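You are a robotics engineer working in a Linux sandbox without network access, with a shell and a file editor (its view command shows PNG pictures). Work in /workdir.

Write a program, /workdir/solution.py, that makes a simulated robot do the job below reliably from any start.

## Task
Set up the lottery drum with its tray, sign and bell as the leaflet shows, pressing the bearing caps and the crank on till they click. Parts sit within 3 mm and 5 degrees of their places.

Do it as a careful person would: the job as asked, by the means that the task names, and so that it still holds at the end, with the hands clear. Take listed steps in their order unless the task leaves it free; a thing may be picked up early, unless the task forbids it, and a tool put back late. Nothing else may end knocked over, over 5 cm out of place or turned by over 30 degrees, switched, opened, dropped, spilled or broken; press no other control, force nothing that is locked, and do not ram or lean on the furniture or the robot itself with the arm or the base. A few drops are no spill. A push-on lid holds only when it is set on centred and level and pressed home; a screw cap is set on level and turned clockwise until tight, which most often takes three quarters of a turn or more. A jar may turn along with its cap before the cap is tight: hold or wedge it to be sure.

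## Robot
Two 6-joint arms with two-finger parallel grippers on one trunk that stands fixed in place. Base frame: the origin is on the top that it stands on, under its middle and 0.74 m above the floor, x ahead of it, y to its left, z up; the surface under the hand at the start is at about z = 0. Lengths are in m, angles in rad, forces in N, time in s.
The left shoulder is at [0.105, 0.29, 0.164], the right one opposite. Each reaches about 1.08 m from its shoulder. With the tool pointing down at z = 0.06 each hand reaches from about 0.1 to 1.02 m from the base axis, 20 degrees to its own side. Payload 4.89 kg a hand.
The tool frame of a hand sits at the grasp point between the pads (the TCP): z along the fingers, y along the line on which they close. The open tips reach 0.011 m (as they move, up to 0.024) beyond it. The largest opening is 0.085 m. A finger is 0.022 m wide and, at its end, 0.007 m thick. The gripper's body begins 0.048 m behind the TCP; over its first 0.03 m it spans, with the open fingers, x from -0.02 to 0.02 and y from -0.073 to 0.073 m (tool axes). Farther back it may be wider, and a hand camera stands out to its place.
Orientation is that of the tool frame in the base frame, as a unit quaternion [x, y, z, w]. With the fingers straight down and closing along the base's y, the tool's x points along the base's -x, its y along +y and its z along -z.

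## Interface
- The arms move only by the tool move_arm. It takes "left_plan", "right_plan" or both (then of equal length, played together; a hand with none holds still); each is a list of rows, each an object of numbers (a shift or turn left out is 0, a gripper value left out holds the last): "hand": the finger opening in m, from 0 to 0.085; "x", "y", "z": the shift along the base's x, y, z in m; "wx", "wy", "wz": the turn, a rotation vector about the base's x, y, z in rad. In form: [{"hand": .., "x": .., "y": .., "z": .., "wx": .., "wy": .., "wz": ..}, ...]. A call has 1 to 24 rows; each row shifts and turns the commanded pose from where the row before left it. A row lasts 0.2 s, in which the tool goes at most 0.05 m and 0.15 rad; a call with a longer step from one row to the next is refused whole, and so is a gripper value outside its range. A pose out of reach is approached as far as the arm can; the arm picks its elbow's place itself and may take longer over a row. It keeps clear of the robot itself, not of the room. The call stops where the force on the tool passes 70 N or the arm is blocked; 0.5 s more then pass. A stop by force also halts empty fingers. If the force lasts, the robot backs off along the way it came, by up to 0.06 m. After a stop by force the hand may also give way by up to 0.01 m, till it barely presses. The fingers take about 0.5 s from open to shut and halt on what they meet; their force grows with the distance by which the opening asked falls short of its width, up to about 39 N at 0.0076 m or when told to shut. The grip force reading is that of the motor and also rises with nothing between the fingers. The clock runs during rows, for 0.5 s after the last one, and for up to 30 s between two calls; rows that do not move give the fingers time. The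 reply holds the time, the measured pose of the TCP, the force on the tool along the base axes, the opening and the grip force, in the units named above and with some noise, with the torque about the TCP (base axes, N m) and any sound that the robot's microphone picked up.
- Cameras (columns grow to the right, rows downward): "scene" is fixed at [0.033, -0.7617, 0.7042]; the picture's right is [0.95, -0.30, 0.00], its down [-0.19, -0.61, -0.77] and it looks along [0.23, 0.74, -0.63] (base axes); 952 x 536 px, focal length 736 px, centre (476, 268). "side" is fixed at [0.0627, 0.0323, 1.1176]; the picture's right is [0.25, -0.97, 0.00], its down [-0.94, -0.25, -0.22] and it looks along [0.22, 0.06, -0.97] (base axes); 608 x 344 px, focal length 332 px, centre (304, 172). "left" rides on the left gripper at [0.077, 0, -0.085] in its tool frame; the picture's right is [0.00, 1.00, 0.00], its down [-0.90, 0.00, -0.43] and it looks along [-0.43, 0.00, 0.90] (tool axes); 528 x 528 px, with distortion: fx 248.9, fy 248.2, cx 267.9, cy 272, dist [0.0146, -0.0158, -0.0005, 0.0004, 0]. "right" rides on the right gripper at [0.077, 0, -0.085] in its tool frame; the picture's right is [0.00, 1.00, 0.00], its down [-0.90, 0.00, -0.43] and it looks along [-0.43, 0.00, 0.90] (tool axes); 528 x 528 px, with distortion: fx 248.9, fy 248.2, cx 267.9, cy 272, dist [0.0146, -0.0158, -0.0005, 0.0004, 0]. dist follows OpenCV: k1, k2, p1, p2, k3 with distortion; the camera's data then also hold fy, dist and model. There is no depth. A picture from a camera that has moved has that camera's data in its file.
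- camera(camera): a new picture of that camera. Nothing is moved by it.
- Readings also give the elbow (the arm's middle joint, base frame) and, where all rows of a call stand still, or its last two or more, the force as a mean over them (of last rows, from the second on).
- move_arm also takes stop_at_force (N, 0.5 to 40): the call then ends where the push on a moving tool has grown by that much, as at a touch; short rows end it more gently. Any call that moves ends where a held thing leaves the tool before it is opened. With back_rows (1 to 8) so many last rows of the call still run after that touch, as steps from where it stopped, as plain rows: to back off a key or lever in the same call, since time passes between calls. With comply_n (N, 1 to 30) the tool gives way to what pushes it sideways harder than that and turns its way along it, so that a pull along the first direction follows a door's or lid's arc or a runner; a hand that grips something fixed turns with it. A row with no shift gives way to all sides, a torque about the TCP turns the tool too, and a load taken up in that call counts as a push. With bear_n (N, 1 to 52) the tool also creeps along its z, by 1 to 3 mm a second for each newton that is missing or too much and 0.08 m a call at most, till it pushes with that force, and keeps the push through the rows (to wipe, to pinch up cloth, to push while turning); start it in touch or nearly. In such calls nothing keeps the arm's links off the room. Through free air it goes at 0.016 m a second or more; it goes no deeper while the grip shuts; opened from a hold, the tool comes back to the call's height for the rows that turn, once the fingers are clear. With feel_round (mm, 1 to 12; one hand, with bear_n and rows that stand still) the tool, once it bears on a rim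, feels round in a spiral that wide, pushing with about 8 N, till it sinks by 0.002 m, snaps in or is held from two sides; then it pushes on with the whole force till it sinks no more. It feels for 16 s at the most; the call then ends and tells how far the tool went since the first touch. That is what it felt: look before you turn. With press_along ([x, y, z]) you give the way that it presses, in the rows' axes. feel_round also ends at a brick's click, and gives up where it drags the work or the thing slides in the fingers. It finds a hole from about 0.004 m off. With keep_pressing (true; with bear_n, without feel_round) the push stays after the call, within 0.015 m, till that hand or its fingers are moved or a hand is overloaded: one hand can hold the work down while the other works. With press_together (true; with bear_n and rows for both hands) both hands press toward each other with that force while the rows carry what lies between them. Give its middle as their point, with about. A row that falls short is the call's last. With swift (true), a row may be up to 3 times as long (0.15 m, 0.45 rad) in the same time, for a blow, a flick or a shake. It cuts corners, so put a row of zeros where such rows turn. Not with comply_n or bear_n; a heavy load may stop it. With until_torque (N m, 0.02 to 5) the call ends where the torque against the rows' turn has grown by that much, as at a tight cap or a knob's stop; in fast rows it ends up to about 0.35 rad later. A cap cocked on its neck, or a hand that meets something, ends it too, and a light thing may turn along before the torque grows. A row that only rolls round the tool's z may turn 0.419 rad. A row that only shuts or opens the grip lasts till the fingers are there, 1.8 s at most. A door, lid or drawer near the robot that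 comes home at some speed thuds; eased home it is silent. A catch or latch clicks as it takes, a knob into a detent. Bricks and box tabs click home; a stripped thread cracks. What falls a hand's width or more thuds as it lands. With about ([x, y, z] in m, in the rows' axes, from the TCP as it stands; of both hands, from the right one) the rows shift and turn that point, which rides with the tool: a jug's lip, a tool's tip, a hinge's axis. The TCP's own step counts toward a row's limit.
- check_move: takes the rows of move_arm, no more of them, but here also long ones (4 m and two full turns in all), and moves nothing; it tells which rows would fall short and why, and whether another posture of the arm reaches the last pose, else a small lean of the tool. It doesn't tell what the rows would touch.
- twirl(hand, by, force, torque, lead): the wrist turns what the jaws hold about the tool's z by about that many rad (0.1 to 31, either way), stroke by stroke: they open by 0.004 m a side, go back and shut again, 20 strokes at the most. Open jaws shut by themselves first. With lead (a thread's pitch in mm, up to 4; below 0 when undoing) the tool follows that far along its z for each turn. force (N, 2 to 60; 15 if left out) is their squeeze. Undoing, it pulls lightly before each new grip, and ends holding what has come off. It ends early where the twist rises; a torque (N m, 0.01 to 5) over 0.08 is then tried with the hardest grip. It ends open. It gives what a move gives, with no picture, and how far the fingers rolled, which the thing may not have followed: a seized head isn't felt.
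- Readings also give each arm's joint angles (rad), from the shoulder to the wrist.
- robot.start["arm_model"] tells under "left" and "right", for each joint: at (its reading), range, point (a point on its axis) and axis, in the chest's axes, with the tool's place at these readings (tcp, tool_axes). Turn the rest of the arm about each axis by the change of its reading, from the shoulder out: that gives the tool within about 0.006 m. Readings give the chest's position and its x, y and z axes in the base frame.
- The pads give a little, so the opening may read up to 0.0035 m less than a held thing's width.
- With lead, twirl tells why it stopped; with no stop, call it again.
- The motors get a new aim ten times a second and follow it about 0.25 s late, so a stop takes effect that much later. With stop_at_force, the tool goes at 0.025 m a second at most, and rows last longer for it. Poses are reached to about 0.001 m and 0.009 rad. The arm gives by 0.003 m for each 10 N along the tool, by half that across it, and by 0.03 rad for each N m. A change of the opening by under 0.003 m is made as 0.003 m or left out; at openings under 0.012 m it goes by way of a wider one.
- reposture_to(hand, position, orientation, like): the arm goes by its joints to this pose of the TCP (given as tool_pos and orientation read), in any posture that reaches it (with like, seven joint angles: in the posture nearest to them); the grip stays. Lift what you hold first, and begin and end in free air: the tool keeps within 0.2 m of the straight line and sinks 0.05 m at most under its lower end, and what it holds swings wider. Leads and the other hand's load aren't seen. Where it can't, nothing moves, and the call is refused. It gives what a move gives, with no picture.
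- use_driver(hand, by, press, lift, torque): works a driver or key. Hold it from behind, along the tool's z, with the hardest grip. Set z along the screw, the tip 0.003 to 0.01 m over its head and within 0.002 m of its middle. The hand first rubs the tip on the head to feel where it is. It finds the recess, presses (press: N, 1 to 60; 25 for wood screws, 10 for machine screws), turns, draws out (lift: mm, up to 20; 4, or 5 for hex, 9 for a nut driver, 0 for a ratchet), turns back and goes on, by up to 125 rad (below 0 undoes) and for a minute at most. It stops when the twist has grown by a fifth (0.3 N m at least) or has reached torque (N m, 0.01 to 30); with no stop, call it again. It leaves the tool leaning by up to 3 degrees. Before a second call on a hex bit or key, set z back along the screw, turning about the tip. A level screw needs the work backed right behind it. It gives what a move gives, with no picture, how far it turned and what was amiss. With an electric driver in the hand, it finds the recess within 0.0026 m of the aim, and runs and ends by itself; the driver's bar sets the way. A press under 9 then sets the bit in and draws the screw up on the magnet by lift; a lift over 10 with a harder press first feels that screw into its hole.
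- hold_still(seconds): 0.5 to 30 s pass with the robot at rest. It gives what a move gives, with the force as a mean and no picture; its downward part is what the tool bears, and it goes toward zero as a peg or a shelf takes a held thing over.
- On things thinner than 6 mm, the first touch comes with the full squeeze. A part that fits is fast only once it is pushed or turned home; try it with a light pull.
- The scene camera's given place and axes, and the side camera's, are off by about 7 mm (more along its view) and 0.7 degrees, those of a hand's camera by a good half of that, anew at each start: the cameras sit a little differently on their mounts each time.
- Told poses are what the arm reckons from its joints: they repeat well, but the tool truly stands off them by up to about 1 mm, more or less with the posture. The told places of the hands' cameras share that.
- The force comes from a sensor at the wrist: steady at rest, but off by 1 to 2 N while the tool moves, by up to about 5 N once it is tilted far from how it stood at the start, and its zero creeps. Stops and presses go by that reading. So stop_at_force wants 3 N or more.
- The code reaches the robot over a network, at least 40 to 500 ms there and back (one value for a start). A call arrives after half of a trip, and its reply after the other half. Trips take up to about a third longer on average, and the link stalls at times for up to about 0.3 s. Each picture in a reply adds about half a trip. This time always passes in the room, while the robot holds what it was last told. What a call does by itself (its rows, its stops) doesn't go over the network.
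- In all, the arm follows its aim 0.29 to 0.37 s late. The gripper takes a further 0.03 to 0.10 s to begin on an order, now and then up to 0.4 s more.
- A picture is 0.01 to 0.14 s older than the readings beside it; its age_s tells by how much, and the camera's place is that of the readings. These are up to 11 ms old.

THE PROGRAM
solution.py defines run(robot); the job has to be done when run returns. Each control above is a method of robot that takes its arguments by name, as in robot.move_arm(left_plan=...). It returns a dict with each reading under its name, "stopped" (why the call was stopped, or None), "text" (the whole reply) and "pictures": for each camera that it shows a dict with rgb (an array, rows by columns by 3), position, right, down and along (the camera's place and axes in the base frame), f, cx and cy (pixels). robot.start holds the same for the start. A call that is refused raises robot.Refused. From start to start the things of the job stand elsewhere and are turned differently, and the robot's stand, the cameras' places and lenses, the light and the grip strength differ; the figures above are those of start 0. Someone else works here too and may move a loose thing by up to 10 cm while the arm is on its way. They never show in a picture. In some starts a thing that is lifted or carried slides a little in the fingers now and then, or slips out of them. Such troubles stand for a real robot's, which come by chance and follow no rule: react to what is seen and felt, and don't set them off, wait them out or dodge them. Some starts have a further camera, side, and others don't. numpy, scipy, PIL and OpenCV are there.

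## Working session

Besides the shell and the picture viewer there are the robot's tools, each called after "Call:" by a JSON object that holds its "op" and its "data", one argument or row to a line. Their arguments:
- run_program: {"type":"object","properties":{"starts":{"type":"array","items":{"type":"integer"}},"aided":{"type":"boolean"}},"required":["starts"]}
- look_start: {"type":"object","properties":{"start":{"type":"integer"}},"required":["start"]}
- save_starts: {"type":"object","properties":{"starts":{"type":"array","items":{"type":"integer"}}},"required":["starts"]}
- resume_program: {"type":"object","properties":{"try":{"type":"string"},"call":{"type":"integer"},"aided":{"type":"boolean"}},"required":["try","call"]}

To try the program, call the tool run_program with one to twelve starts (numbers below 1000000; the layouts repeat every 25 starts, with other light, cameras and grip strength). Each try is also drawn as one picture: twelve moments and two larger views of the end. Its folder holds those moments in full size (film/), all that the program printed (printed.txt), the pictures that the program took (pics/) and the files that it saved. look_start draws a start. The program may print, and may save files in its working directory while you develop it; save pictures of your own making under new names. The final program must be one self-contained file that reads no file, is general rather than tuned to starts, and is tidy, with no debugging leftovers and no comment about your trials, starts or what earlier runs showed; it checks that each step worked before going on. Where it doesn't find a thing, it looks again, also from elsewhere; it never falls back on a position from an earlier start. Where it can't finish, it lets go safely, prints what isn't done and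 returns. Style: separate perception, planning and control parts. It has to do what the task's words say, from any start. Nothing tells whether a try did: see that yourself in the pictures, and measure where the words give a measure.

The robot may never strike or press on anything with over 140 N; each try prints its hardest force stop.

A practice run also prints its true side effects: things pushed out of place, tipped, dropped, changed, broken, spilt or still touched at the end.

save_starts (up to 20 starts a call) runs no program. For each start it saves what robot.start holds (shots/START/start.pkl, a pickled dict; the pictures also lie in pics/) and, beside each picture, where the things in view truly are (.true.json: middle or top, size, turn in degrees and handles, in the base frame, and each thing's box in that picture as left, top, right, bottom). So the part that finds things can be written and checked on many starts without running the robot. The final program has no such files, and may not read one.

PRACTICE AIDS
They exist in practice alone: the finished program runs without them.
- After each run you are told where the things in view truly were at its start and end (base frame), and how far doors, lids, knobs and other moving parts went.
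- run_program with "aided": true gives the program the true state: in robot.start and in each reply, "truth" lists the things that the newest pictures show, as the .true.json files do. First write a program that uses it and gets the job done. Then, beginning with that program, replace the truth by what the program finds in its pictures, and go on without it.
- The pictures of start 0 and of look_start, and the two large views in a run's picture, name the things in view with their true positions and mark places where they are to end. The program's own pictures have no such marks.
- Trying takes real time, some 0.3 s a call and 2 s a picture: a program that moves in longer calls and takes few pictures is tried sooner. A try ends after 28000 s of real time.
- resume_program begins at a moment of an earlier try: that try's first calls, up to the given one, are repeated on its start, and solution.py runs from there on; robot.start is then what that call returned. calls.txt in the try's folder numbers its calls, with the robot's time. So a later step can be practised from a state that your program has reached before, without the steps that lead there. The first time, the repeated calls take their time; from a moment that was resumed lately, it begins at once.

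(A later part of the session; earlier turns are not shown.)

Call:
{"op": "run_program", "data": {
  "starts": [0,1,3,4],
  "aided": true
}}

```text
start 0: the program ran to its end; ended at 492 s after 243 calls; force stops 0; side effects: none; picture: runs/018_start0/film.png
truly, at the start (base frame, m): lottery drum base middle [0.409, 0.011, 0.016], turned -82.0 degrees; drum post middle [0.43, 0.295, 0.074], turned 29.0 degrees; drum post middle [0.456, 0.247, 0.074], turned 29.0 degrees; lottery drum middle [0.452, -0.213, 0.069], turned 92.0 degrees; ball tray middle [0.188, -0.053, 0.01], turned 2.0 degrees; hand bell middle [0.348, -0.351, 0.048], turned -112.0 degrees; prize sign middle [0.403, 0.343, 0.06], turned 29.0 degrees; bearing cap middle [0.179, 0.058, 0.011], turned -93.0 degrees; bearing cap middle [0.268, 0.34, 0.011], turned -128.0 degrees; drum crank middle [0.312, -0.241, 0.011], turned -150.0 degrees; lottery drum leaflet middle [0.641, 0.052, 0.133], turned -84.0 degrees; post rack middle [0.43, 0.295, 0.012], turned -61.0 degrees
truly, at the end (base frame, m): lottery drum base middle [0.407, 0.01, 0.016], turned -81.0 degrees; drum post middle [0.447, -0.023, 0.072], turned 9.0 degrees; drum post middle [0.435, 0.054, 0.072], turned 9.0 degrees; lottery drum middle [0.443, 0.006, 0.117], turned -171.0 degrees; ball tray middle [0.333, 0.003, 0.03], turned -81.0 degrees; hand bell middle [0.348, -0.351, 0.048], turned -112.0 degrees; prize sign middle [0.403, 0.343, 0.06], turned 29.0 degrees; bearing cap middle [0.179, 0.058, 0.011], turned -93.0 degrees; bearing cap middle [0.188, -0.131, 0.011], turned 0.0 degrees; drum crank middle [0.312, -0.241, 0.011], turned -150.0 degrees
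4} the left tool went since the first touch: [-0.0025, 0.0009, 0.0003] [4.4 0.8 5.9]
 187  400s   ! _slide_in: it did not go into its seat
 187  400s  ! seat: it did not go into its seat
cap 1: it did not go into its seat.
 188  401s seat left [0.43 0.05 0.13] -171deg
 192  407s    > {'stop_at_force': 8} stopped: stopped in row 10 (left hand): force [ 0.5 -0.1 -0.5]
 193  409s  ! seat: the left hand was stopped on its way down
cap 1: the left hand was stopped on its way down.
 194  410s seat left [0.43 0.05 0.13] -171deg
 198  415s    > {'stop_at_force': 8} stopped: stopped in row 10 (left hand): force [ 0.   0.2 -0.4]
 199  417s  ! seat: the left hand was stopped on its way down
cap 1: the left hand was stopped on its way down.
 200  418s seat left [0.43 0.05 0.13] -171deg
 204  423s    > {'stop_at_force': 8} stopped: stopped in row 10 (left hand): force [ 0.1 -0.1 -0.7]
 205  425s  ! seat: the left hand was stopped on its way down
cap 1: the left hand was stopped on its way down.
 206  426s seat left [0.43 0.05 0.13] -171deg
 210  431s    > {'stop_at_force': 8} stopped: stopped in row 10 (left hand): force [ 0.5  0.4 -0.5]
 211  433s  ! seat: the left hand was stopped on its way down
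cap 1: the left hand was stopped on its way down.
 212  434s seat left [0.43 0.05 0.13] -171deg
 216  439s    > {'stop_at_force': 8} stopped: stopped in row 10 (left hand): force [-0.2  0.   0. ]
 217  441s  ! seat: the left hand was stopped on its way down
cap 1: the left hand was stopped on its way down.
 218  442s seat left [0.43 0.05 0.13] -171deg
 222  447s    > {'stop_at_force': 8} stopped: stopped in row 10 (left hand): force [ 0.   0.1 -0.6]
 223  449s  ! seat: the left hand was stopped on its way down
cap 1: the left hand was stopped on its way down.
 224  450s seat left [0.43 0.05 0.13] -171deg
 228  455s    > {'stop_at_force': 8} stopped: stopped in row 10 (left hand): force [0.2 0.1 0. ]
 229  457s  ! seat: the left hand was stopped on its way down
cap 1: the left hand was stopped on its way down.
Stopped: gave up on the cap 1.
 230  458s set_down left [ 0.19 -0.12 -0.  ] 180deg
 236  473s    in hand 0.97/0.92 bias [ 0.3  0.   0.1 -0.  -1.9  0. ] diff [-3.2 -0.   3.4 -0.  -1.3  0. ] px 1.31 taken [-3.2 -0.   3.4 -0.  -1.3  0. ] w 36.7
 236  473s    truth-model in tool [ 9.1  0.  -7.1] tilt 16
 238  479s    > {'stop_at_force': 4} stopped: stopped in row 17 (left hand): force [ 1.1 -0.1 -0.7]
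Not done: cap 1, cap 2, crank, sign, bell.
 243  492s END cpu 51 pics 54

start 1: the program ran to its end; ended at 765 s after 392 calls; force stops 0; side effects: none; picture: runs/018_start1/film.png
truly, at the start (base frame, m): lottery drum base middle [0.339, -0.017, 0.016], turned 87.0 degrees; drum post middle [0.207, 0.212, 0.074], turned 9.0 degrees; drum post middle [0.216, 0.157, 0.074], turned 9.0 degrees; lottery drum middle [0.42, -0.246, 0.069], turned 89.0 degrees; ball tray middle [0.131, -0.025, 0.01], turned -73.0 degrees; hand bell middle [0.482, -0.374, 0.048], turned -161.0 degrees; prize sign middle [0.198, 0.266, 0.06], turned 9.0 degrees; bearing cap middle [0.126, 0.185, 0.011], turned 83.0 degrees; bearing cap middle [0.465, 0.347, 0.011], turned -43.0 degrees; drum crank middle [0.28, -0.254, 0.011], turned -163.0 degrees; lottery drum leaflet middle [0.59, 0.031, 0.133], turned -79.0 degrees; post rack middle [0.207, 0.212, 0.012], turned -81.0 degrees
truly, at the end (base frame, m): lottery drum base middle [0.339, -0.016, 0.016], turned 88.0 degrees; drum post middle [0.306, 0.024, 0.072], turned -2.0 degrees; drum post middle [0.303, -0.054, 0.072], turned -2.0 degrees; lottery drum middle [0.305, -0.005, 0.117], turned -11.0 degrees; ball tray middle [0.412, -0.019, 0.027], turned -92.0 degrees; hand bell middle [0.482, -0.374, 0.048], turned -161.0 degrees; prize sign middle [0.198, 0.266, 0.06], turned 9.0 degrees; bearing cap middle [0.126, 0.185, 0.011], turned 83.0 degrees; bearing cap middle [0.465, 0.347, 0.011], turned -43.0 degrees; drum crank middle [0.28, -0.254, 0.011], turned -163.0 degrees
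  699s  _closer cap 1 [ 0.37 -0.59  0.  ] 11deg
 363  706s     looked at [ 0.37 -0.59  0.01] from [ 0.37 -0.51  0.26]
 367  712s     looked at [ 0.37 -0.59  0.01] from [ 0.37 -0.68  0.28]
 367  712s     search cap 1 2 0.62[ 0.37 -0.59  0.02] 8deg 0.56[ 0.37 -0.58  0.01] 8deg 0.47[ 0.37 -0.6   0.02] 33deg 0.44[ 0.37 -0.61  0.01] 162deg
 367  712s    closer 0.62 [ 0.37 -0.59  0.02] 8deg
 367  712s   plan_carry None 0.1s
 367  712s   plan_carry None 1.4s
 367  712s   plan_carry None 1.3s
 367  712s   plan_carry None 1.3s
 367  712s   plan_carry None 1.2s
 367  712s   plan_relay None 5.2s
cap 1: no hand can take it to its place.
 367  712s find cap 1
 370  721s    looked at [ 0.37 -0.59  0.02] from [ 0.37 -0.58  0.37]
 370  721s    search cap 1 1 0.74[ 0.35 -0.49  0.01] 12deg 0.71[ 0.37 -0.59  0.01] -170deg 0.60[ 0.46 -0.59  0.01] 11deg 0.59[ 0.36 -0.51  0.02] 34deg
 370  721s  _closer cap 1 [ 0.35 -0.49  0.01] 12deg
 374  728s     looked at [ 0.35 -0.5   0.01] from [ 0.35 -0.5   0.26]
 378  734s     looked at [ 0.35 -0.5   0.01] from [ 0.28 -0.36  0.23]
 378  734s     search cap 1 2 0.58[ 0.36 -0.5   0.  ] 11deg 0.60[ 0.35 -0.49  0.01] 10deg 0.42[ 0.35 -0.5   0.  ] 27deg 0.42[ 0.35 -0.5   0.02] 27deg
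 378  734s    closer 0.60 [ 0.35 -0.49  0.01] 10deg
 378  734s   plan_carry None 0.2s
 378  734s   plan_carry None 1.3s
 378  734s   plan_carry None 1.3s
 378  734s   plan_carry None 1.3s
 378  734s   plan_carry None 1.3s
 378  734s   plan_relay None 5.3s
cap 1: no hand can take it to its place.
 378  734s find cap 1
 382  744s    looked at [ 0.36 -0.5   0.02] from [ 0.36 -0.49  0.37]
 382  744s    search cap 1 1 0.73[ 0.37 -0.6   0.  ] 11deg 0.73[ 0.37 -0.59  0.02] 11deg 0.65[ 0.36 -0.59  0.02] 72deg 0.54[ 0.43 -0.46  0.  ] 101deg
 382  744s  _closer cap 1 [ 0.37 -0.6   0.  ] 11deg
 386  750s     looked at [ 0.37 -0.6   0.01] from [ 0.37 -0.52  0.25]
 390  755s     looked at [ 0.37 -0.6   0.01] from [ 0.38 -0.69  0.28]
 390  755s     search cap 1 2 0.56[ 0.37 -0.58  0.01] 11deg 0.50[ 0.37 -0.6   0.  ] 34deg 0.46[ 0.38 -0.6   0.02] 27deg 0.44[ 0.35 -0.54  0.02] 101deg
 390  755s    closer 0.56 [ 0.37 -0.58  0.01] 11deg
 390  755s   plan_carry None 0.1s
 390  755s   plan_carry None 1.0s
 390  755s   plan_carry None 1.0s
 390  755s   plan_carry None 1.0s
 390  755s   plan_carry None 1.0s
 390  755s   plan_relay None 4.1s
cap 1: no hand can take it to its place.
Stopped: gave up on the cap 1.
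Not done: cap 1, cap 2, crank, sign, bell.
 392  765s END cpu 150 pics 89

start 3: the program ran to its end; ended at 1852 s after 708 calls; force stops 0; side effects: none; picture: runs/018_start3/film.png
truly, at the start (base frame, m): lottery drum base middle [0.241, -0.046, 0.016], turned 176.0 degrees; drum post middle [0.262, 0.197, 0.074], turned 24.0 degrees; drum post middle [0.285, 0.147, 0.074], turned 24.0 degrees; lottery drum middle [0.36, -0.255, 0.069], turned 96.0 degrees; ball tray middle [0.233, 0.409, 0.01], turned 75.0 degrees; hand bell middle [0.192, -0.357, 0.048], turned 100.0 degrees; prize sign middle [0.24, 0.248, 0.06], turned 24.0 degrees; bearing cap middle [0.139, 0.244, 0.011], turned 124.0 degrees; bearing cap middle [0.099, 0.135, 0.011], turned 29.0 degrees; drum crank middle [0.191, -0.238, 0.011], turned -178.0 degrees; lottery drum leaflet middle [0.563, 0.047, 0.133], turned -83.0 degrees; post rack middle [0.262, 0.197, 0.012], turned -66.0 degrees
truly, at the end (base frame, m): lottery drum base middle [0.215, -0.044, 0.016], turned 173.0 degrees; drum post middle [0.126, -0.074, 0.065], turned 66.0 degrees; drum post middle [0.407, 0.02, 0.008], turned 169.0 degrees; lottery drum middle [0.118, -0.025, 0.092], turned 31.0 degrees; ball tray middle [0.224, 0.031, 0.027], turned -7.0 degrees; hand bell middle [0.193, -0.358, 0.048], turned 100.0 degrees; prize sign middle [0.24, 0.248, 0.06], turned 24.0 degrees; bearing cap middle [0.081, -0.028, 0.083], turned -114.0 degrees; bearing cap middle [0.419, 0.086, 0.01], turned 169.0 degrees; drum crank middle [0.068, -0.049, 0.041], turned 56.0 degrees
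search base 8
 652 1612s     shun right [0.41 0.34 0.3 ] -63deg
 653 1612s     shun right [0.34 0.35 0.36] -70deg
 654 1612s     shun right [0.41 0.34 0.29] -59deg
 655 1612s     shun right [0.4  0.33 0.27] -81deg
 655 1612s     ! go_over: there is no free way for the right hand
 659 1638s    looked at [0.41 0.36 0.02] from [0.51 0.19 0.34]
 659 1638s    search base 9
 662 1651s    looked at [0.1  0.42 0.02] from [0.39 0.24 0.3 ]
 662 1651s    search base 10
 662 1651s  ! find: the base is not to be found
crank: the base is not to be found.
 662 1651s find base
 665 1657s    looked at [ 0.24 -0.05  0.02] from [ 0.24 -0.06  0.37]
 665 1657s    search base 1 0.30[ 0.22 -0.04 -0.  ] 171deg 0.21[ 0.24 -0.02 -0.  ] -89deg 0.15[ 0.24 -0.09  0.  ] -121deg 0.13[ 0.26 -0.09  0.  ] -151deg
 668 1664s    looked at [ 0.24 -0.05  0.02] from [ 0.13 -0.22  0.33]
 668 1664s    search base 2 0.26[ 0.22 -0.05  0.  ] 177deg 0.18[ 0.22 -0.03 -0.  ] -89deg 0.17[ 0.26 -0.03 -0.  ] -150deg
 673 1676s    looked at [0.27 0.04 0.02] from [0.2  0.15 0.39]
 673 1676s    search base 3 0.25[ 0.2  -0.04  0.  ] 166deg 0.20[ 0.24 -0.04 -0.  ] -166deg 0.15[ 0.2  -0.06  0.  ] -120deg 0.15[ 0.2  -0.02  0.  ] -61deg
 676 1689s    looked at [ 0.33 -0.2   0.02] from [ 0.33 -0.21  0.37]
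 676 1689s    search base 4 0.28[ 0.22 -0.05 -0.  ] 176deg 0.20[ 0.2  -0.01  0.  ] 149deg 0.15[ 0.2  -0.03 -0.  ] -59deg 0.15[ 0.22 -0.05 -0.  ] -14deg
 679 1707s    looked at [ 0.11 -0.19  0.02] from [ 0.11 -0.27  0.37]
 679 1707s    search base 5 0.23[ 0.21 -0.04  0.  ] 168deg 0.18[ 0.27 -0.04  0.  ] -149deg 0.16[ 0.23 -0.04  0.  ] -91deg
 685 1735s    looked at [0.07 0.13 0.02] from [0.06 0.13 0.37]
 685 1735s    search base 6 0.24[ 0.22 -0.04 -0.  ] 171deg 0.18[ 0.27 -0.03 -0.  ] -150deg 0.16[ 0.23 -0.05 -0.  ] -14deg 0.15[ 0.22 -0.05  0.  ] -105deg
 691 1761s    looked at [ 0.5  -0.26  0.02] from [ 0.49 -0.26  0.37]
 691 1761s    search base 7 0.27[ 0.22 -0.05 -0.  ] 175deg 0.16[ 0.22 -0.05 -0.  ] -106deg 0.14[ 0.22 -0.07 -0.  ] -15deg
 698 1785s    looked at [0.28 0.3  0.02] from [0.27 0.22 0.37]
 698 1785s    search base 8 0.19[ 0.18  0.01 -0.  ] -58deg
 702 1817s    looked at [0.41 0.36 0.02] from [0.51 0.19 0.34]
 702 1817s    search base 9
 705 1840s    looked at [0.1  0.42 0.02] from [0.39 0.25 0.3 ]
 705 1840s    search base 10
 705 1840s  ! find: the base is not to be found
crank: the base is not to be found.
Stopped: gave up on the crank.
Not done: crank, sign, bell.
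 708 1852s END cpu 419 pics 142

start 4: the program ran to its end; ended at 1061 s after 499 calls; force stops 0; side effects: none; picture: runs/018_start4/film.png
truly, at the start (base frame, m): lottery drum base middle [0.374, -0.001, 0.016], turned -77.0 degrees; drum post middle [0.276, 0.271, 0.074], turned 41.0 degrees; drum post middle [0.312, 0.229, 0.074], turned 41.0 degrees; lottery drum middle [0.435, -0.234, 0.069], turned 106.0 degrees; ball tray middle [0.094, 0.039, 0.01], turned 93.0 degrees; hand bell middle [0.236, -0.356, 0.048], turned -141.0 degrees; prize sign middle [0.24, 0.313, 0.06], turned 41.0 degrees; bearing cap middle [0.063, 0.156, 0.011], turned 77.0 degrees; bearing cap middle [0.228, -0.052, 0.011], turned -16.0 degrees; drum crank middle [0.198, -0.197, 0.011], turned 175.0 degrees; lottery drum leaflet middle [0.611, 0.039, 0.133], turned -83.0 degrees; post rack middle [0.276, 0.271, 0.012], turned -49.0 degrees
truly, at the end (base frame, m): lottery drum base middle [0.374, -0.001, 0.016], turned -77.0 degrees; drum post middle [0.417, -0.031, 0.072], turned 13.0 degrees; drum post middle [0.4, 0.045, 0.072], turned 13.0 degrees; lottery drum middle [0.411, -0.002, 0.117], turned -167.0 degrees; ball tray middle [0.303, -0.018, 0.027], turned 103.0 degrees; hand bell middle [0.29, 0.067, 0.07], turned -1.0 degrees; prize sign middle [0.393, 0.094, 0.058], turned 103.0 degrees; bearing cap middle [0.417, -0.031, 0.139], turned 13.0 degrees; bearing cap middle [0.4, 0.045, 0.139], turned -167.0 degrees; drum crank middle [0.426, -0.071, 0.094], turned -167.0 degrees
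[0.06, 0.128]
 435  922s == checkpoint before sign cpu 71 pics 87
 435  922s pick sign left w6/26 slant 0 cost 0.83
 438  928s    shows rack 0.36 0.98
 440  933s    measured sign [-0.5  0.4 -0.   0.   0.  -0.1] [0.92 1.  ]
 446  943s    between fingers 0.70 [ 1.7  0.  -4.4 -0.  -0.6  0. ]
 448  945s    between fingers 0.67 [ 2.   0.  -2.1 -0.   2.8  0. ]
 449  948s seat left [0.39 0.09 0.02] 103deg
 456  969s    in hand 0.77/0.67 bias [ 2.   0.  -2.1 -0.   2.8  0. ] diff [ 0.3  0.  -1.6  0.  -2.   0. ] px 1.36 taken [0. 0. 0. 0. 0. 0.] w 6.0
 456  969s    truth-model in tool [-0.9 -0.2  0.4] tilt 0
 456  969s    measured base [ 0.3  0.2  0.  -0.   0.  -0.1] [0.65 0.46]
 456  969s    truth base [-0.  0. 16.] yaw 0.1 tilt 0 [0.0, 0.031]
 461  978s     > {'stop_at_force': 4.5} stopped: stopped in row 6 (left hand): force [0.3 0.2 0.4]
 462  980s     > {'stop_at_force': 8} stopped: stopped in row 5 (left hand): force [0.4 0.3 0.8]
 462  980s     stuck at [ 0.7  0.1 13.8]
 463  986s     > {'bear_n': 10, 'feel_round': 4} stopped: stopped in row 2 (left hand): it sank and bears again, or is held from two sides; the commanded pose is now the measured one | the left tool went since the first touch: [-0.0012, 0.0012, -0.0139] [ 0.2  0.5 -0.1]
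 463  986s    in seat [ 1.4  0.4 -0.1 -0.3 -0.4  0.2] force [-0.2  0.  -0.1]
 466  991s   shows sign 0.95 1.0
 466  991s   truth sign [-88.4  39.7  58. ] yaw -179.9 tilt 0 [0.008, 0.108]
 466  991s == checkpoint before bell cpu 73 pics 94
 466  991s pick bell right w16/36 slant 15 cost 0.90
 473 1009s    measured bell [-0.5 -0.8  0.   0.   0.   0.8] [0.8  0.99]
 479 1019s    between fingers 0.64 [-0.4  0.  -0.2 -0.   0.1  0. ]
 481 1021s    between fingers 0.57 [-1.9  0.   0.8 -0.   1.2  0. ]
 482 1024s seat right [0.29 0.07 0.02] -167deg
 489 1042s    in hand 0.63/0.57 bias [-1.9  0.   0.8 -0.   1.2  0. ] diff [-0.6  0.   1.2 -0.   0.4  0. ] px 0.33 taken [ 0. -0. -0.  0.  0.  0.] w 16.3
 489 1042s    truth-model in tool [-0.1  0.2  0.8] tilt 0
 489 1042s    measured base [-0.2  0.9 -0.   0.   0.   0.2] [0.79 0.48]
 489 1042s    truth base [ 0.2 -0.9 16. ] yaw -0.1 tilt 0 [0.0, 0.031]
 494 1053s     > {'stop_at_force': 4.5} stopped: stopped in row 13 (right hand): force [-0.1 -0.1  0.3]
 494 1053s    in seat [-0.4 -0.1  0.4  0.1 -0.2 -0. ] force [-0.1  0.8  2.3]
 497 1057s   shows bell 0.63 1.0
 497 1057s   truth bell [-85.  -67.4  70. ] yaw 75.9 tilt 0 [0.022, 0.118]
The lottery drum is set up.
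 499 1061s END cpu 76 pics 101
```

```bash
cd /workdir; cut -c1-210 runs/018_start4/printed.txt | sed -n 1,400p | grep -v "looked at" | head -230
```

```text
  12   15s find base 0.500
  12   15s    search base 7 0.72[ 0.38 -0.    0.  ] -77deg 0.36[ 0.38 -0.    0.  ] 103deg 0.20[ 0.38 -0.01 -0.  ] 179deg 0.19[0.38 0.01 0.  ] -1deg
  23   36s   mount right [ 2.6 -3.  -0.3  0.3 -0.  -0.1]
  37   65s   mount left [-4.5  0.1  1.6 -0.  -0.1  0. ]
  37   65s find rack 0.620
  37   65s    search rack 13 0.77[ 0.28  0.27 -0.  ] 41deg 0.44[ 0.28  0.27 -0.  ] -146deg 0.37[0.28 0.27 0.  ] -125deg 0.36[ 0.42 -0.5  -0.  ] -165deg
  37   65s find drum 0.620
  37   65s    search drum 13 0.74[ 0.43 -0.23  0.07] -74deg 0.74[ 0.43 -0.23  0.07] -74deg 0.29[ 0.43 -0.23  0.07] -45deg 0.27[ 0.44 -0.23  0.07] 135deg
  37   65s find tray 0.620
  37   65s    search tray 13 0.87[ 0.09  0.04 -0.  ] -87deg 0.44[ 0.1   0.04 -0.  ] 154deg 0.41[ 0.1   0.04 -0.  ] 120deg 0.41[ 0.1   0.04 -0.  ] 62deg
  37   65s find bell 0.620
  37   65s    search bell 13 0.74[ 0.24 -0.35 -0.  ] 53deg 0.73[ 0.24 -0.35 -0.  ] 28deg 0.71[ 0.23 -0.36 -0.  ] 1deg
  37   65s find crank 0.620
  37   65s    search crank 13 0.81[ 0.22 -0.17  0.01] -96deg 0.47[ 0.23 -0.18  0.01] -111deg 0.44[ 0.51 -0.06  0.01] 10deg 0.41[ 0.39 -0.49  0.01] -170deg
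  37   65s find cap 1 0.720
  37   65s    search cap 1 13 0.89[ 0.23 -0.05 -0.  ] -16deg 0.87[0.06 0.16 0.  ] -104deg 0.87[0.06 0.16 0.  ] -104deg 0.82[0.06 0.16 0.  ] 73deg
  37   65s find cap 2 0.720
  37   65s    search cap 2 13 0.87[0.06 0.16 0.  ] -104deg 0.87[0.06 0.16 0.  ] -104deg 0.82[0.06 0.16 0.  ] 73deg 0.43[ 0.06  0.16 -0.  ] 131deg
  37   65s == checkpoint before post 1 cpu 33 pics 11
  37   65s pick post 1 right w12/23 slant 0 cost 0.94
  45  114s    measured post 1 [ 0.3 -0.5 -0.   0.  -0.   0. ] [0.86 1.  ]
  51  124s    between fingers 0.87 [ 0.1  0.  -0.3 -0.   0.   0. ]
  53  126s    between fingers 0.84 [ 0.5 -0.  -0.6  0.  -0.  -0. ]
  54  129s seat right [0.4  0.04 0.02] 13deg
  61  149s    in hand 0.88/0.84 bias [ 0.5 -0.  -0.6  0.  -0.  -0. ] diff [-0.3  0.   0.5 -0.   0.2  0. ] px 0.22 taken [ 0.  0. -0.  0.  0.  0.] w 12.0
  61  149s    truth-model in tool [ 0.9 -0.3 -0.4] tilt 0
  61  149s    measured base [-0.1  0.7  0.   0.   0.   0.1] [0.78 0.96]
  61  149s    truth base [ 0.5 -0.7 16. ] yaw -0.1 tilt 0 [0.0, 0.031]
  64  158s     > {'stop_at_force': 4.5} stopped: stopped in row 17 (right hand): force [-0.9 -0.4  0.3]
  64  158s    in seat [ 0.4 -0.2  0.2  0.1 -0.  -0.2] force [-0.5 -0.7  1.4]
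  67  162s   shows post 1 0.94 1.0
  67  162s   truth post [-286.7  -34.5   74. ] yaw 117.9 tilt 0 [0.008, 0.14]
  67  162s   truth post [-38.7  34.1  72. ] yaw 89.9 tilt 0 [0.006, 0.138]
  67  162s == checkpoint before post 2 cpu 35 pics 18
  67  162s pick post 2 left w12/32 slant 0 cost 0.41
  75  177s    measured post 2 [-0.7  0.4  0.   0.  -0.  -0. ] [0.87 1.  ]
  81  187s    between fingers 0.87 [ 0.5  0.  -0.2  0.  -0.1  0. ]
  83  189s    between fingers 0.75 [ 5.6 -0.  -4.9 -0.  -2.1  0. ]
  84  193s seat left [ 0.42 -0.03  0.02] 13deg
  93  214s    in hand 0.86/0.75 bias [ 5.6 -0.  -4.9 -0.  -2.1  0. ] diff [-2.9  0.   2.8 -0.   1.5  0. ] px 0.59 taken [ 0.  0. -0.  0.  0.  0.] w 12.0
  93  214s    truth-model in tool [ 1.5  0.2 -0.2] tilt 0
  93  214s    measured base [-0.2 -0.4  0.   0.   0.  -0.1] [0.84 0.91]
  93  214s    truth base [ 0.6 -0.3 16. ] yaw 0.0 tilt 0 [0.0, 0.031]
  98  224s     > {'stop_at_force': 4.5} stopped: stopped in row 8 (left hand): force [ 1.7  0.6 -0.5]
  99  228s     > {'stop_at_force': 8} stopped: stopped in row 18 (left hand): force [ 1.8 -0.1  0.8]
  99  228s    in seat [ 1.   0.   0.3  0.2 -0.2 -0.3] force [ 1.1 -0.1  1.2]
 102  232s   shows post 2 0.93 1.0
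 102  232s   truth post [39.5 34.9 72. ] yaw 90.0 tilt 0 [0.006, 0.138]
 102  232s   truth post [-38.6  34.4  72. ] yaw 90.0 tilt 0 [0.006, 0.138]
 102  232s == checkpoint before tray cpu 37 pics 25
 102  232s pick tray left w70/85 slant 15 cost 1.62
 108  247s    measured tray [ 0.9 -0.4  0.   0.  -0.   0.3] [0.8 1. ]
 114  257s    between fingers 0.05 [-0.  -0.   1.1  0.  -0.4 -0. ]
 116  262s  ! pick: it is not between the fingers
tray: it is not between the fingers.
 116  262s find tray
 123  280s    search tray 1 0.87[ 0.11 -0.02 -0.  ] 94deg 0.85[ 0.11 -0.02  0.02] 93deg 0.62[ 0.1  -0.01  0.04] -159deg 0.60[ 0.09 -0.01  0.04] 8deg
 123  280s  _closer tray [ 0.11 -0.02 -0.  ] 94deg
 131  297s     search tray 2 0.90[ 0.11 -0.02 -0.  ] -87deg 0.86[ 0.11 -0.02  0.02] 93deg 0.38[ 0.11 -0.02 -0.  ] 115deg 0.41[ 0.11 -0.02  0.02] 112deg
 131  297s    closer 0.90 [ 0.11 -0.02 -0.  ] -87deg
 131  297s pick tray right w70/85 slant 0 cost 1.07
 137  313s    measured tray [ 0.3 -0.7 -0.  -0.   0.   0.1] [0.84 1.  ]
 143  322s    between fingers 0.73 [-0.6 -0.   1.   0.  -1.1 -0. ]
 145  325s    between fingers 0.71 [-0.4  0.   0.3  0.  -0.7 -0. ]
 146  329s seat right [ 0.3  -0.02  0.02] -77deg
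 152  343s    in hand 0.70/0.71 bias [-0.4  0.   0.3  0.  -0.7 -0. ] diff [ 0.5 -0.  -0.7 -0.   0.8  0. ] px 0.33 taken [-0.  0.  0.  0.  0.  0.] w 70.1
 152  343s    truth-model in tool [ 0.7 -0.1 -0.2] tilt 0
 152  343s    measured base [ 0.6  0.4  0.  -0.   0.   0.1] [0.71 0.83]
 152  343s    truth base [ 0.  -0.7 16. ] yaw -0.1 tilt 0 [0.0, 0.031]
 157  354s     > {'stop_at_force': 4.5} stopped: stopped in row 10 (right hand): force [0.2 0.1 0.8]
 157  354s    in seat [ 0.4 -0.1 -0.2  0.  -0.  -0.2] force [ 1.1 -0.3  1.3]
 160  358s   shows tray 0.85 0.94
 160  358s   truth tray [  0.5 -73.7  27. ] yaw 179.9 tilt 0 [0.017, 0.037]
 160  358s == checkpoint before drum cpu 43 pics 38
 160  358s pick drum right w54/74 slant 0 cost 0.12
 166  371s    measured drum [ 0.4  0.8 -0.  -0.   0.  -0. ] [0.77 1.  ]
 172  381s    between fingers 0.84 [-0.1  0.   0.1 -0.  -0.1  0. ]
 174  384s    between fingers 0.81 [-0.  -0.   0.3 -0.  -0.   0. ]
 175  388s seat right [0.41 0.01 0.12] -77deg
 180  395s    in hand 0.86/0.81 bias [-0.  -0.   0.3 -0.  -0.   0. ] diff [-0.  -0.  -0.2 -0.   0.1  0. ] px 0.10 taken [0. 0. 0. 0. 0. 0.] w 54.0
 180  395s    truth-model in tool [ 0.6 -0.5  0.8] tilt 90
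 180  395s    measured base [-0.4  0.   0.  -0.   0.  -0.1] [0.64 0.54]
 180  395s    truth base [ 0.4 -0.7 16. ] yaw -0.0 tilt 0 [0.0, 0.031]
 183  408s     > {'stop_at_force': 4.5} stopped: stopped in row 24 (right hand): force [-1.7 -0.1 -2.8]
 183  408s    in seat [-0.1  0.6  0.3  0.3 -0.   0.2] force [-1.5  0.1 -0.4]
 186  412s   shows drum 0.78 1.0
 186  412s   truth drum [  8.5  34.4 117. ] yaw 90.0 tilt 90 [0.047, 0.187]
 186  412s == checkpoint before cap 1 cpu 45 pics 45
 186  412s pick cap 1 left w37/57 slant 15 cost 1.69
 194  431s    measured cap 1 [-0.4 -0.3 -0.  -0.  -0.  -0.2] [0.87 1.  ]
 200  440s    between fingers 0.88 [ 0.2  0.  -0.1 -0.   0.2 -0. ]
 202  443s    between fingers 0.85 [ 0.1 -0.   0.2 -0.  -0.2  0. ]
 203  446s seat left [0.4  0.04 0.13] -167deg
 209  459s    in hand 0.93/0.85 bias [ 0.1 -0.   0.2 -0.  -0.2  0. ] diff [-0.6  0.   0.1  0.   1.4 -0. ] px 0.21 taken [0. 0. 0. 0. 0. 0.] w 36.7
 209  459s    truth-model in tool [0.1 0.5 0.1] tilt 0
 209  459s    measured base [-0.2 -0.5  0.   0.   0.  -0.1] [0.71 0.45]
 209  459s    truth base [ 0.6 -0.2 16. ] yaw 0.1 tilt 0 [0.0, 0.031]
 214  468s     > {'stop_at_force': 4.5} stopped: stopped in row 7 (left hand): force [0.9 0.4 0.8]
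 215  470s     > {'stop_at_force': 8} stopped: stopped in row 6 (left hand): force [0.1 0.1 0.1]
 215  470s     stuck at [ 0.2 -0.6  8.8]
 216  473s     > {'bear_n': 10, 'feel_round': 4} stopped: stopped in row 2 (left hand): it sank and bears again, or is held from two sides; the commanded pose is now the measured one | the left tool went since 
 216  473s    in seat [-0.2  0.   1.6  0.5  0.1  0.3] force [-0.3 -0.7  2.2]
 218  477s press_cap cap 1
 222  487s    > {'stop_at_force': 5} stopped: stopped in row 16 (left hand): force [ 0.9 -0.1  0.9]
 223  489s    > {'bear_n': np.float64(16.0)}  [-2.7  1.  16.6]
 224  491s    > {'bear_n': np.float64(25.0)} heard: snap [-4.6  0.9 24.3]
 225  493s == checkpoint before cap 2 cpu 48 pics 51
 225  493s pick cap 2 right w37/57 slant 15 cost 2.08
 234  514s    measured cap 2 [ 0.7 -0.4  0.   0.   0.   0.7] [0.81 1.  ]
 240  524s    between fingers 0.85 [-0.6  0.  -0.  -0.   0.7  0. ]
 242  527s    between fingers 0.85 [-1.1 -0.   0.5  0.   1.  -0. ]
 243  530s seat right [ 0.42 -0.03  0.13] -167deg
 251  548s    in hand 0.74/0.85 bias [-1.1 -0.   0.5  0.   1.  -0. ] diff [-0.1  0.   0.3 -0.  -0.7 -0. ] px 0.16 taken [ 0.  0. -0.  0.  0.  0.] w 36.7
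 251  548s    truth-model in tool [0.3 0.  0. ] tilt 1
 251  548s    measured base [-0.7  0.3  0.   0.  -0.   0.2] [0.81 0.44]
 251  548s    truth base [ 1.3 -0.6 16. ] yaw -0.1 tilt 0 [0.0, 0.031]
 256  557s     > {'stop_at_force': 4.5} stopped: stopped in row 6 (right hand): force [0.5 0.5 0.7]
 257  560s     > {'stop_at_force': 8} stopped: stopped in row 5 (right hand): force [0.1 0.2 0.5]
 257  560s     stuck at [-0.2  0.2 10.3]
 258  577s     > {'bear_n': 10, 'feel_round': 4} the right tool went since the first touch: [0.0013, 0.0001, 0.0001] [ 2.6 -0.8  7.6]
 260  580s   ! _slide_in: it did not go into its seat
 260  580s  ! seat: it did not go into its seat
cap 2: it did not go into its seat.
 261  582s seat right [ 0.42 -0.03  0.13] -167deg
 266  588s    in hand 0.78/0.85 bias [-1.1 -0.   0.5  0.   1.  -0. ] diff [ 0.6  0.   0.  -0.  -1.3  0. ] px 0.20 taken [ 0.  0. -0.  0.  0.  0.] w 36.7
 266  588s    truth-model in tool [0.5 0.  0. ] tilt 0
 266  588s    measured base [-0.3 -0.   0.  -0.  -0.  -0.1] [0.83 0.43]
 266  588s    truth base [ 1.6 -0.5 16. ] yaw -0.1 tilt 0 [0.0, 0.031]
 271  598s     > {'stop_at_force': 4.5} stopped: stopped in row 7 (right hand): force [ 0.3 -0.5 -0.1]
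 272  600s     > {'stop_at_force': 8} stopped: stopped in row 6 (right hand): force [0.5 0.1 0. ]
 272  600s     stuck at [ 0.3  1.  10.4]
 273  611s     > {'bear_n': 10, 'feel_round': 4} stopped: stopped in row 2 (right hand): it sank and bears again, or is held from two sides; the commanded pose is now the measured one | the right tool went sinc
 273  611s    in seat [ 0.6  2.4  1.4 -1.  -0.1 -0.1] force [0.  0.  2.2]
 275  615s press_cap cap 2
 281  628s    > {'stop_at_force': 5} stopped: stopped in row 16 (right hand): force [0.  0.  1.2]
 282  630s    > {'bear_n': np.float64(16.0)}  [ 0.2 -0.9 15.9]
 283  632s    > {'bear_n': np.float64(25.0)} heard: snap [-1.5 -1.9 23.9]
 284  634s == checkpoint before crank cpu 52 pics 59
 284  634s   plan_carry right w22/42 slant 0 cost 1.12 3.4s
 284  634s turn_drum -1.571 0.349
 290  643s     measured base [ 1.1 -0.1  0.   0.  -0.  -0. ] [0.76 0.55]
 290  643s     truth base [ 0.4 -0.5 16. ] yaw -0.0 tilt 0 [0.0, 0.031]
 290  643s     roll score 0.84 0.4s
 290  643s    drum roll 8.8
 290  643s    truth drum [  8.6  34.6 117. ] yaw 90.0 tilt 90 [0.038, 0.196]
 290  643s    truth crank [ 151.6 -216.2   11. ] yaw -108.0 tilt 90 [0.0, 0.022]
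 290  643s    stroke ('left', -49) 0.1s
 313  690s     measured base [-0.1 -0.6  0.   0.  -0.  -0.1] [0.77 0.52]
 313  690s     truth base [ 0.5  0.1 16. ] yaw 0.1 tilt 0 [0.0, 0.031]
 313  690s     roll score 0.75 0.5s
 313  690s    drum roll -45.2
 313  690s    truth drum [  9.5  35.  117. ] yaw -89.9 tilt 90 [0.019, 0.215]
 313  690s    truth crank [ 152.1 -215.3   11. ] yaw -107.9 tilt 90 [0.0, 0.022]
 313  690s    stroke ('left', -45) 0.0s
 332  726s     measured base [-0.1  0.2  0.   0.  -0.  -0. ] [0.77 0.52]
 332  726s     truth base [ 0.6 -0.1 16. ] yaw 0.1 tilt 0 [0.0, 0.031]
 332  726s     roll score 0.77 0.5s
 332  726s    drum roll -87.7
 332  726s    truth drum [  9.7  34.8 117. ] yaw -89.9 tilt 90 [0.045, 0.189]
 332  726s    truth crank [ 152.3 -215.5   11. ] yaw -107.9 tilt 90 [0.0, 0.022]
 332  726s    stroke ('left', -2) 0.0s
 352  760s     measured base [ 0.2 -0.4  0.   0.   0.  -0. ] [0.75 0.54]
 352  760s     truth base [ 0.5  0.3 16. ] yaw 0.1 tilt 0 [0.0, 0.031]
 352  760s     roll score 0.70 0.5s
 352  760s    drum roll -90.2
 352  760s    truth drum [  9.5  35.1 117. ] yaw -88.9 tilt 90 [0.047, 0.187]
 352  760s    truth crank [ 152.3 -215.    11. ] yaw -107.9 tilt 90 [0.0, 0.022]
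 352  760s   plan_carry right w22/42 slant 0 cost 1.12 3.0s
 352  760s pick crank right w22/42 slant 0 cost 1.12
 360  783s    measured crank [ 0.7  0.   0.3 -0.   0.2 -0. ] [0.73 1.  ]
 366  793s    between fingers 0.66 [ 0.6  0.  -0.9 -0.  -1.2  0. ]
 368  795s    between fingers 0.65 [ 0.5  0.  -0.7 -0.  -1.6  0. ]
 369  798s press_crank right [ 0.42 -0.04  0.12] -77deg [0.39 0.08 0.13] 103deg
 371  804s   ! go_over: the right hand did not get there (it fell short)
 371  804s  ! press_crank: the right hand did not get there (it fell short)
crank: the right hand did not get there (it fell short).
 372  806s press_crank right [ 0.42 -0.04  0.12] -77deg [0.39 0.08 0.13] 103deg
 382  828s    in hand 0.56/0.65 bias [ 0.5  0.  -0.7 -0.  -1.6  0. ] diff [-0.1 -0.   0.2 -0.  -0.2  0. ] px 0.13 taken [0. 0. 0. 0. 0. 0.] w 20.8
 382  828s    truth-model in tool [-0.7 -0.5  0.4] tilt 91
 382  828s    measured base [ 0.6  1.  -0.  -0.  -0.   0.3] [0.68 0.55]
 382  828s    truth base [-0.1 -0.7 16. ] yaw -0.1 tilt 0 [0.0, 0.031]
 391  846s     > {'stop_at_force': 4.5} stopped: stopped in row 17 (right hand): force [-0.6 -1.3  0.2]
 391  846s    in seat [-0.7  0.2  0.5 -0.3  0.4  0.4] force [-0.5 -1.4  1.1]
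 398  855s    > {} heard: snap [-1.2 20.2 -0.4] [ -0.6 -20.6   5.1]
 405  866s == checkpoint before drum's turn cpu 67 pics 81
 405  866s turn_drum 0.000 0.873
 413  879s     measured base [-0.2 -0.2 -0.   0.   0.  -0.1] [0.78 0.54]
 413  879s     truth base [ 0.1 -0.6 16. ] yaw -0.1 tilt 0 [0.0, 0.031]
 413  879s     roll score 0.66 1.1s
 413  879s    drum roll -57.7
 413  879s    truth drum [  8.2  34.5 117. ] yaw -90.1 tilt 90 [0.022, 0.212]
 413  879s    truth crank [ 78.6  15.1 104. ] yaw -90.1 tilt 90 [0.077, 0.132]
 413  879s    stroke ('left', 58) 0.0s
 435  922s     measured base [-0.3 -0.8 -0.  -0.  -0.  -0.1] [0.78 0.53]
 435  922s     truth base [ 0.3  0.2 16. ] yaw 0.1 tilt 0 [0.0, 0.031]
 435  922s     roll score 0.67 1.1s
 435  922s    drum roll -1.7
 435  922s    truth drum [  9.6  36.1 117. ] yaw -89.9 tilt 90 [0.046, 0.188]
 435  922s    truth crank [80.6 37.2 94. ] yaw 92.1 tilt 90 [0.06, 0.128]
 435  922s == checkpoint before sign cpu 71 pics 87
 435  922s pick sign left w6/26 slant 0 cost 0.83
 438  928s    shows rack 0.36 0.98
 440  933s    measured sign [-0.5  0.4 -0.   0.   0.  -0.1] [0.92 1.  ]
 446  943s    between fingers 0.70 [ 1.7  0.  -4.4 -0.  -0.6  0. ]
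 448  945s    between fingers 0.67 [ 2.   0.  -2.1 -0.   2.8  0. ]
 449  948s seat left [0.39 0.09 0.02] 103deg
 456  969s    in hand 0.77/0.67 bias [ 2.   0.  -2.1 -0.   2.8  0. ] diff [ 0.3  0.  -1.6  0.  -2.   0. ] px 1.36 taken [0. 0. 0. 0. 0. 0.] w 6.0
 456  969s    truth-model in tool [-0.9 -0.2  0.4] tilt 0
 456  969s    measured base [ 0.3  0.2  0.  -0.   0.  -0.1] [0.65 0.46]
 456  969s    truth base [-0.  0. 16.] yaw 0.1 tilt 0 [0.0, 0.031]
 461  978s     > {'stop_at_force': 4.5} stopped: stopped in row 6 (left hand): force [0.3 0.2 0.4]
 462  980s     > {'stop_at_force': 8} stopped: stopped in row 5 (left hand): force [0.4 0.3 0.8]
 462  980s     stuck at [ 0.7  0.1 13.8]
 463  986s     > {'bear_n': 10, 'feel_round': 4} stopped: stopped in row 2 (left hand): it sank and bears again, or is held from two sides; the commanded pose is now the measured one | the left tool went since 
 463  986s    in seat [ 1.4  0.4 -0.1 -0.3 -0.4  0.2] force [-0.2  0.  -0.1]
 466  991s   shows sign 0.95 1.0
 466  991s   truth sign [-88.4  39.7  58. ] yaw -179.9 tilt 0 [0.008, 0.108]
 466  991s == checkpoint before bell cpu 73 pics 94
 466  991s pick bell right w16/36 slant 15 cost 0.90
 473 1009s    measured bell [-0.5 -0.8  0.   0.   0.   0.8] [0.8  0.99]
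 479 1019s    between fingers 0.64 [-0.4  0.  -0.2 -0.   0.1  0. ]
 481 1021s    between fingers 0.57 [-1.9  0.   0.8 -0.   1.2  0. ]
 482 1024s seat right [0.29 0.07 0.02] -167deg
 489 1042s    in hand 0.63/0.57 bias [-1.9  0.   0.8 -0.   1.2  0. ] diff [-0.6  0.   1.2 -0.   0.4  0. ] px 0.33 taken [ 0. -0. -0.  0.  0.  0.] w 16.3
 489 1042s    truth-model in tool [-0.1  0.2  0.8] tilt 0
 489 1042s    measured base [-0.2  0.9 -0.   0.   0.   0.2] [0.79 0.48]
 489 1042s    truth base [ 0.2 -0.9 16. ] yaw -0.1 tilt 0 [0.0, 0.031]
 494 1053s     > {'stop_at_force': 4.5} stopped: stopped in row 13 (right hand): force [-0.1 -0.1  0.3]
 494 1053s    in seat [-0.4 -0.1  0.4  0.1 -0.2 -0. ] force [-0.1  0.8  2.3]
 497 1057s   shows bell 0.63 1.0
```

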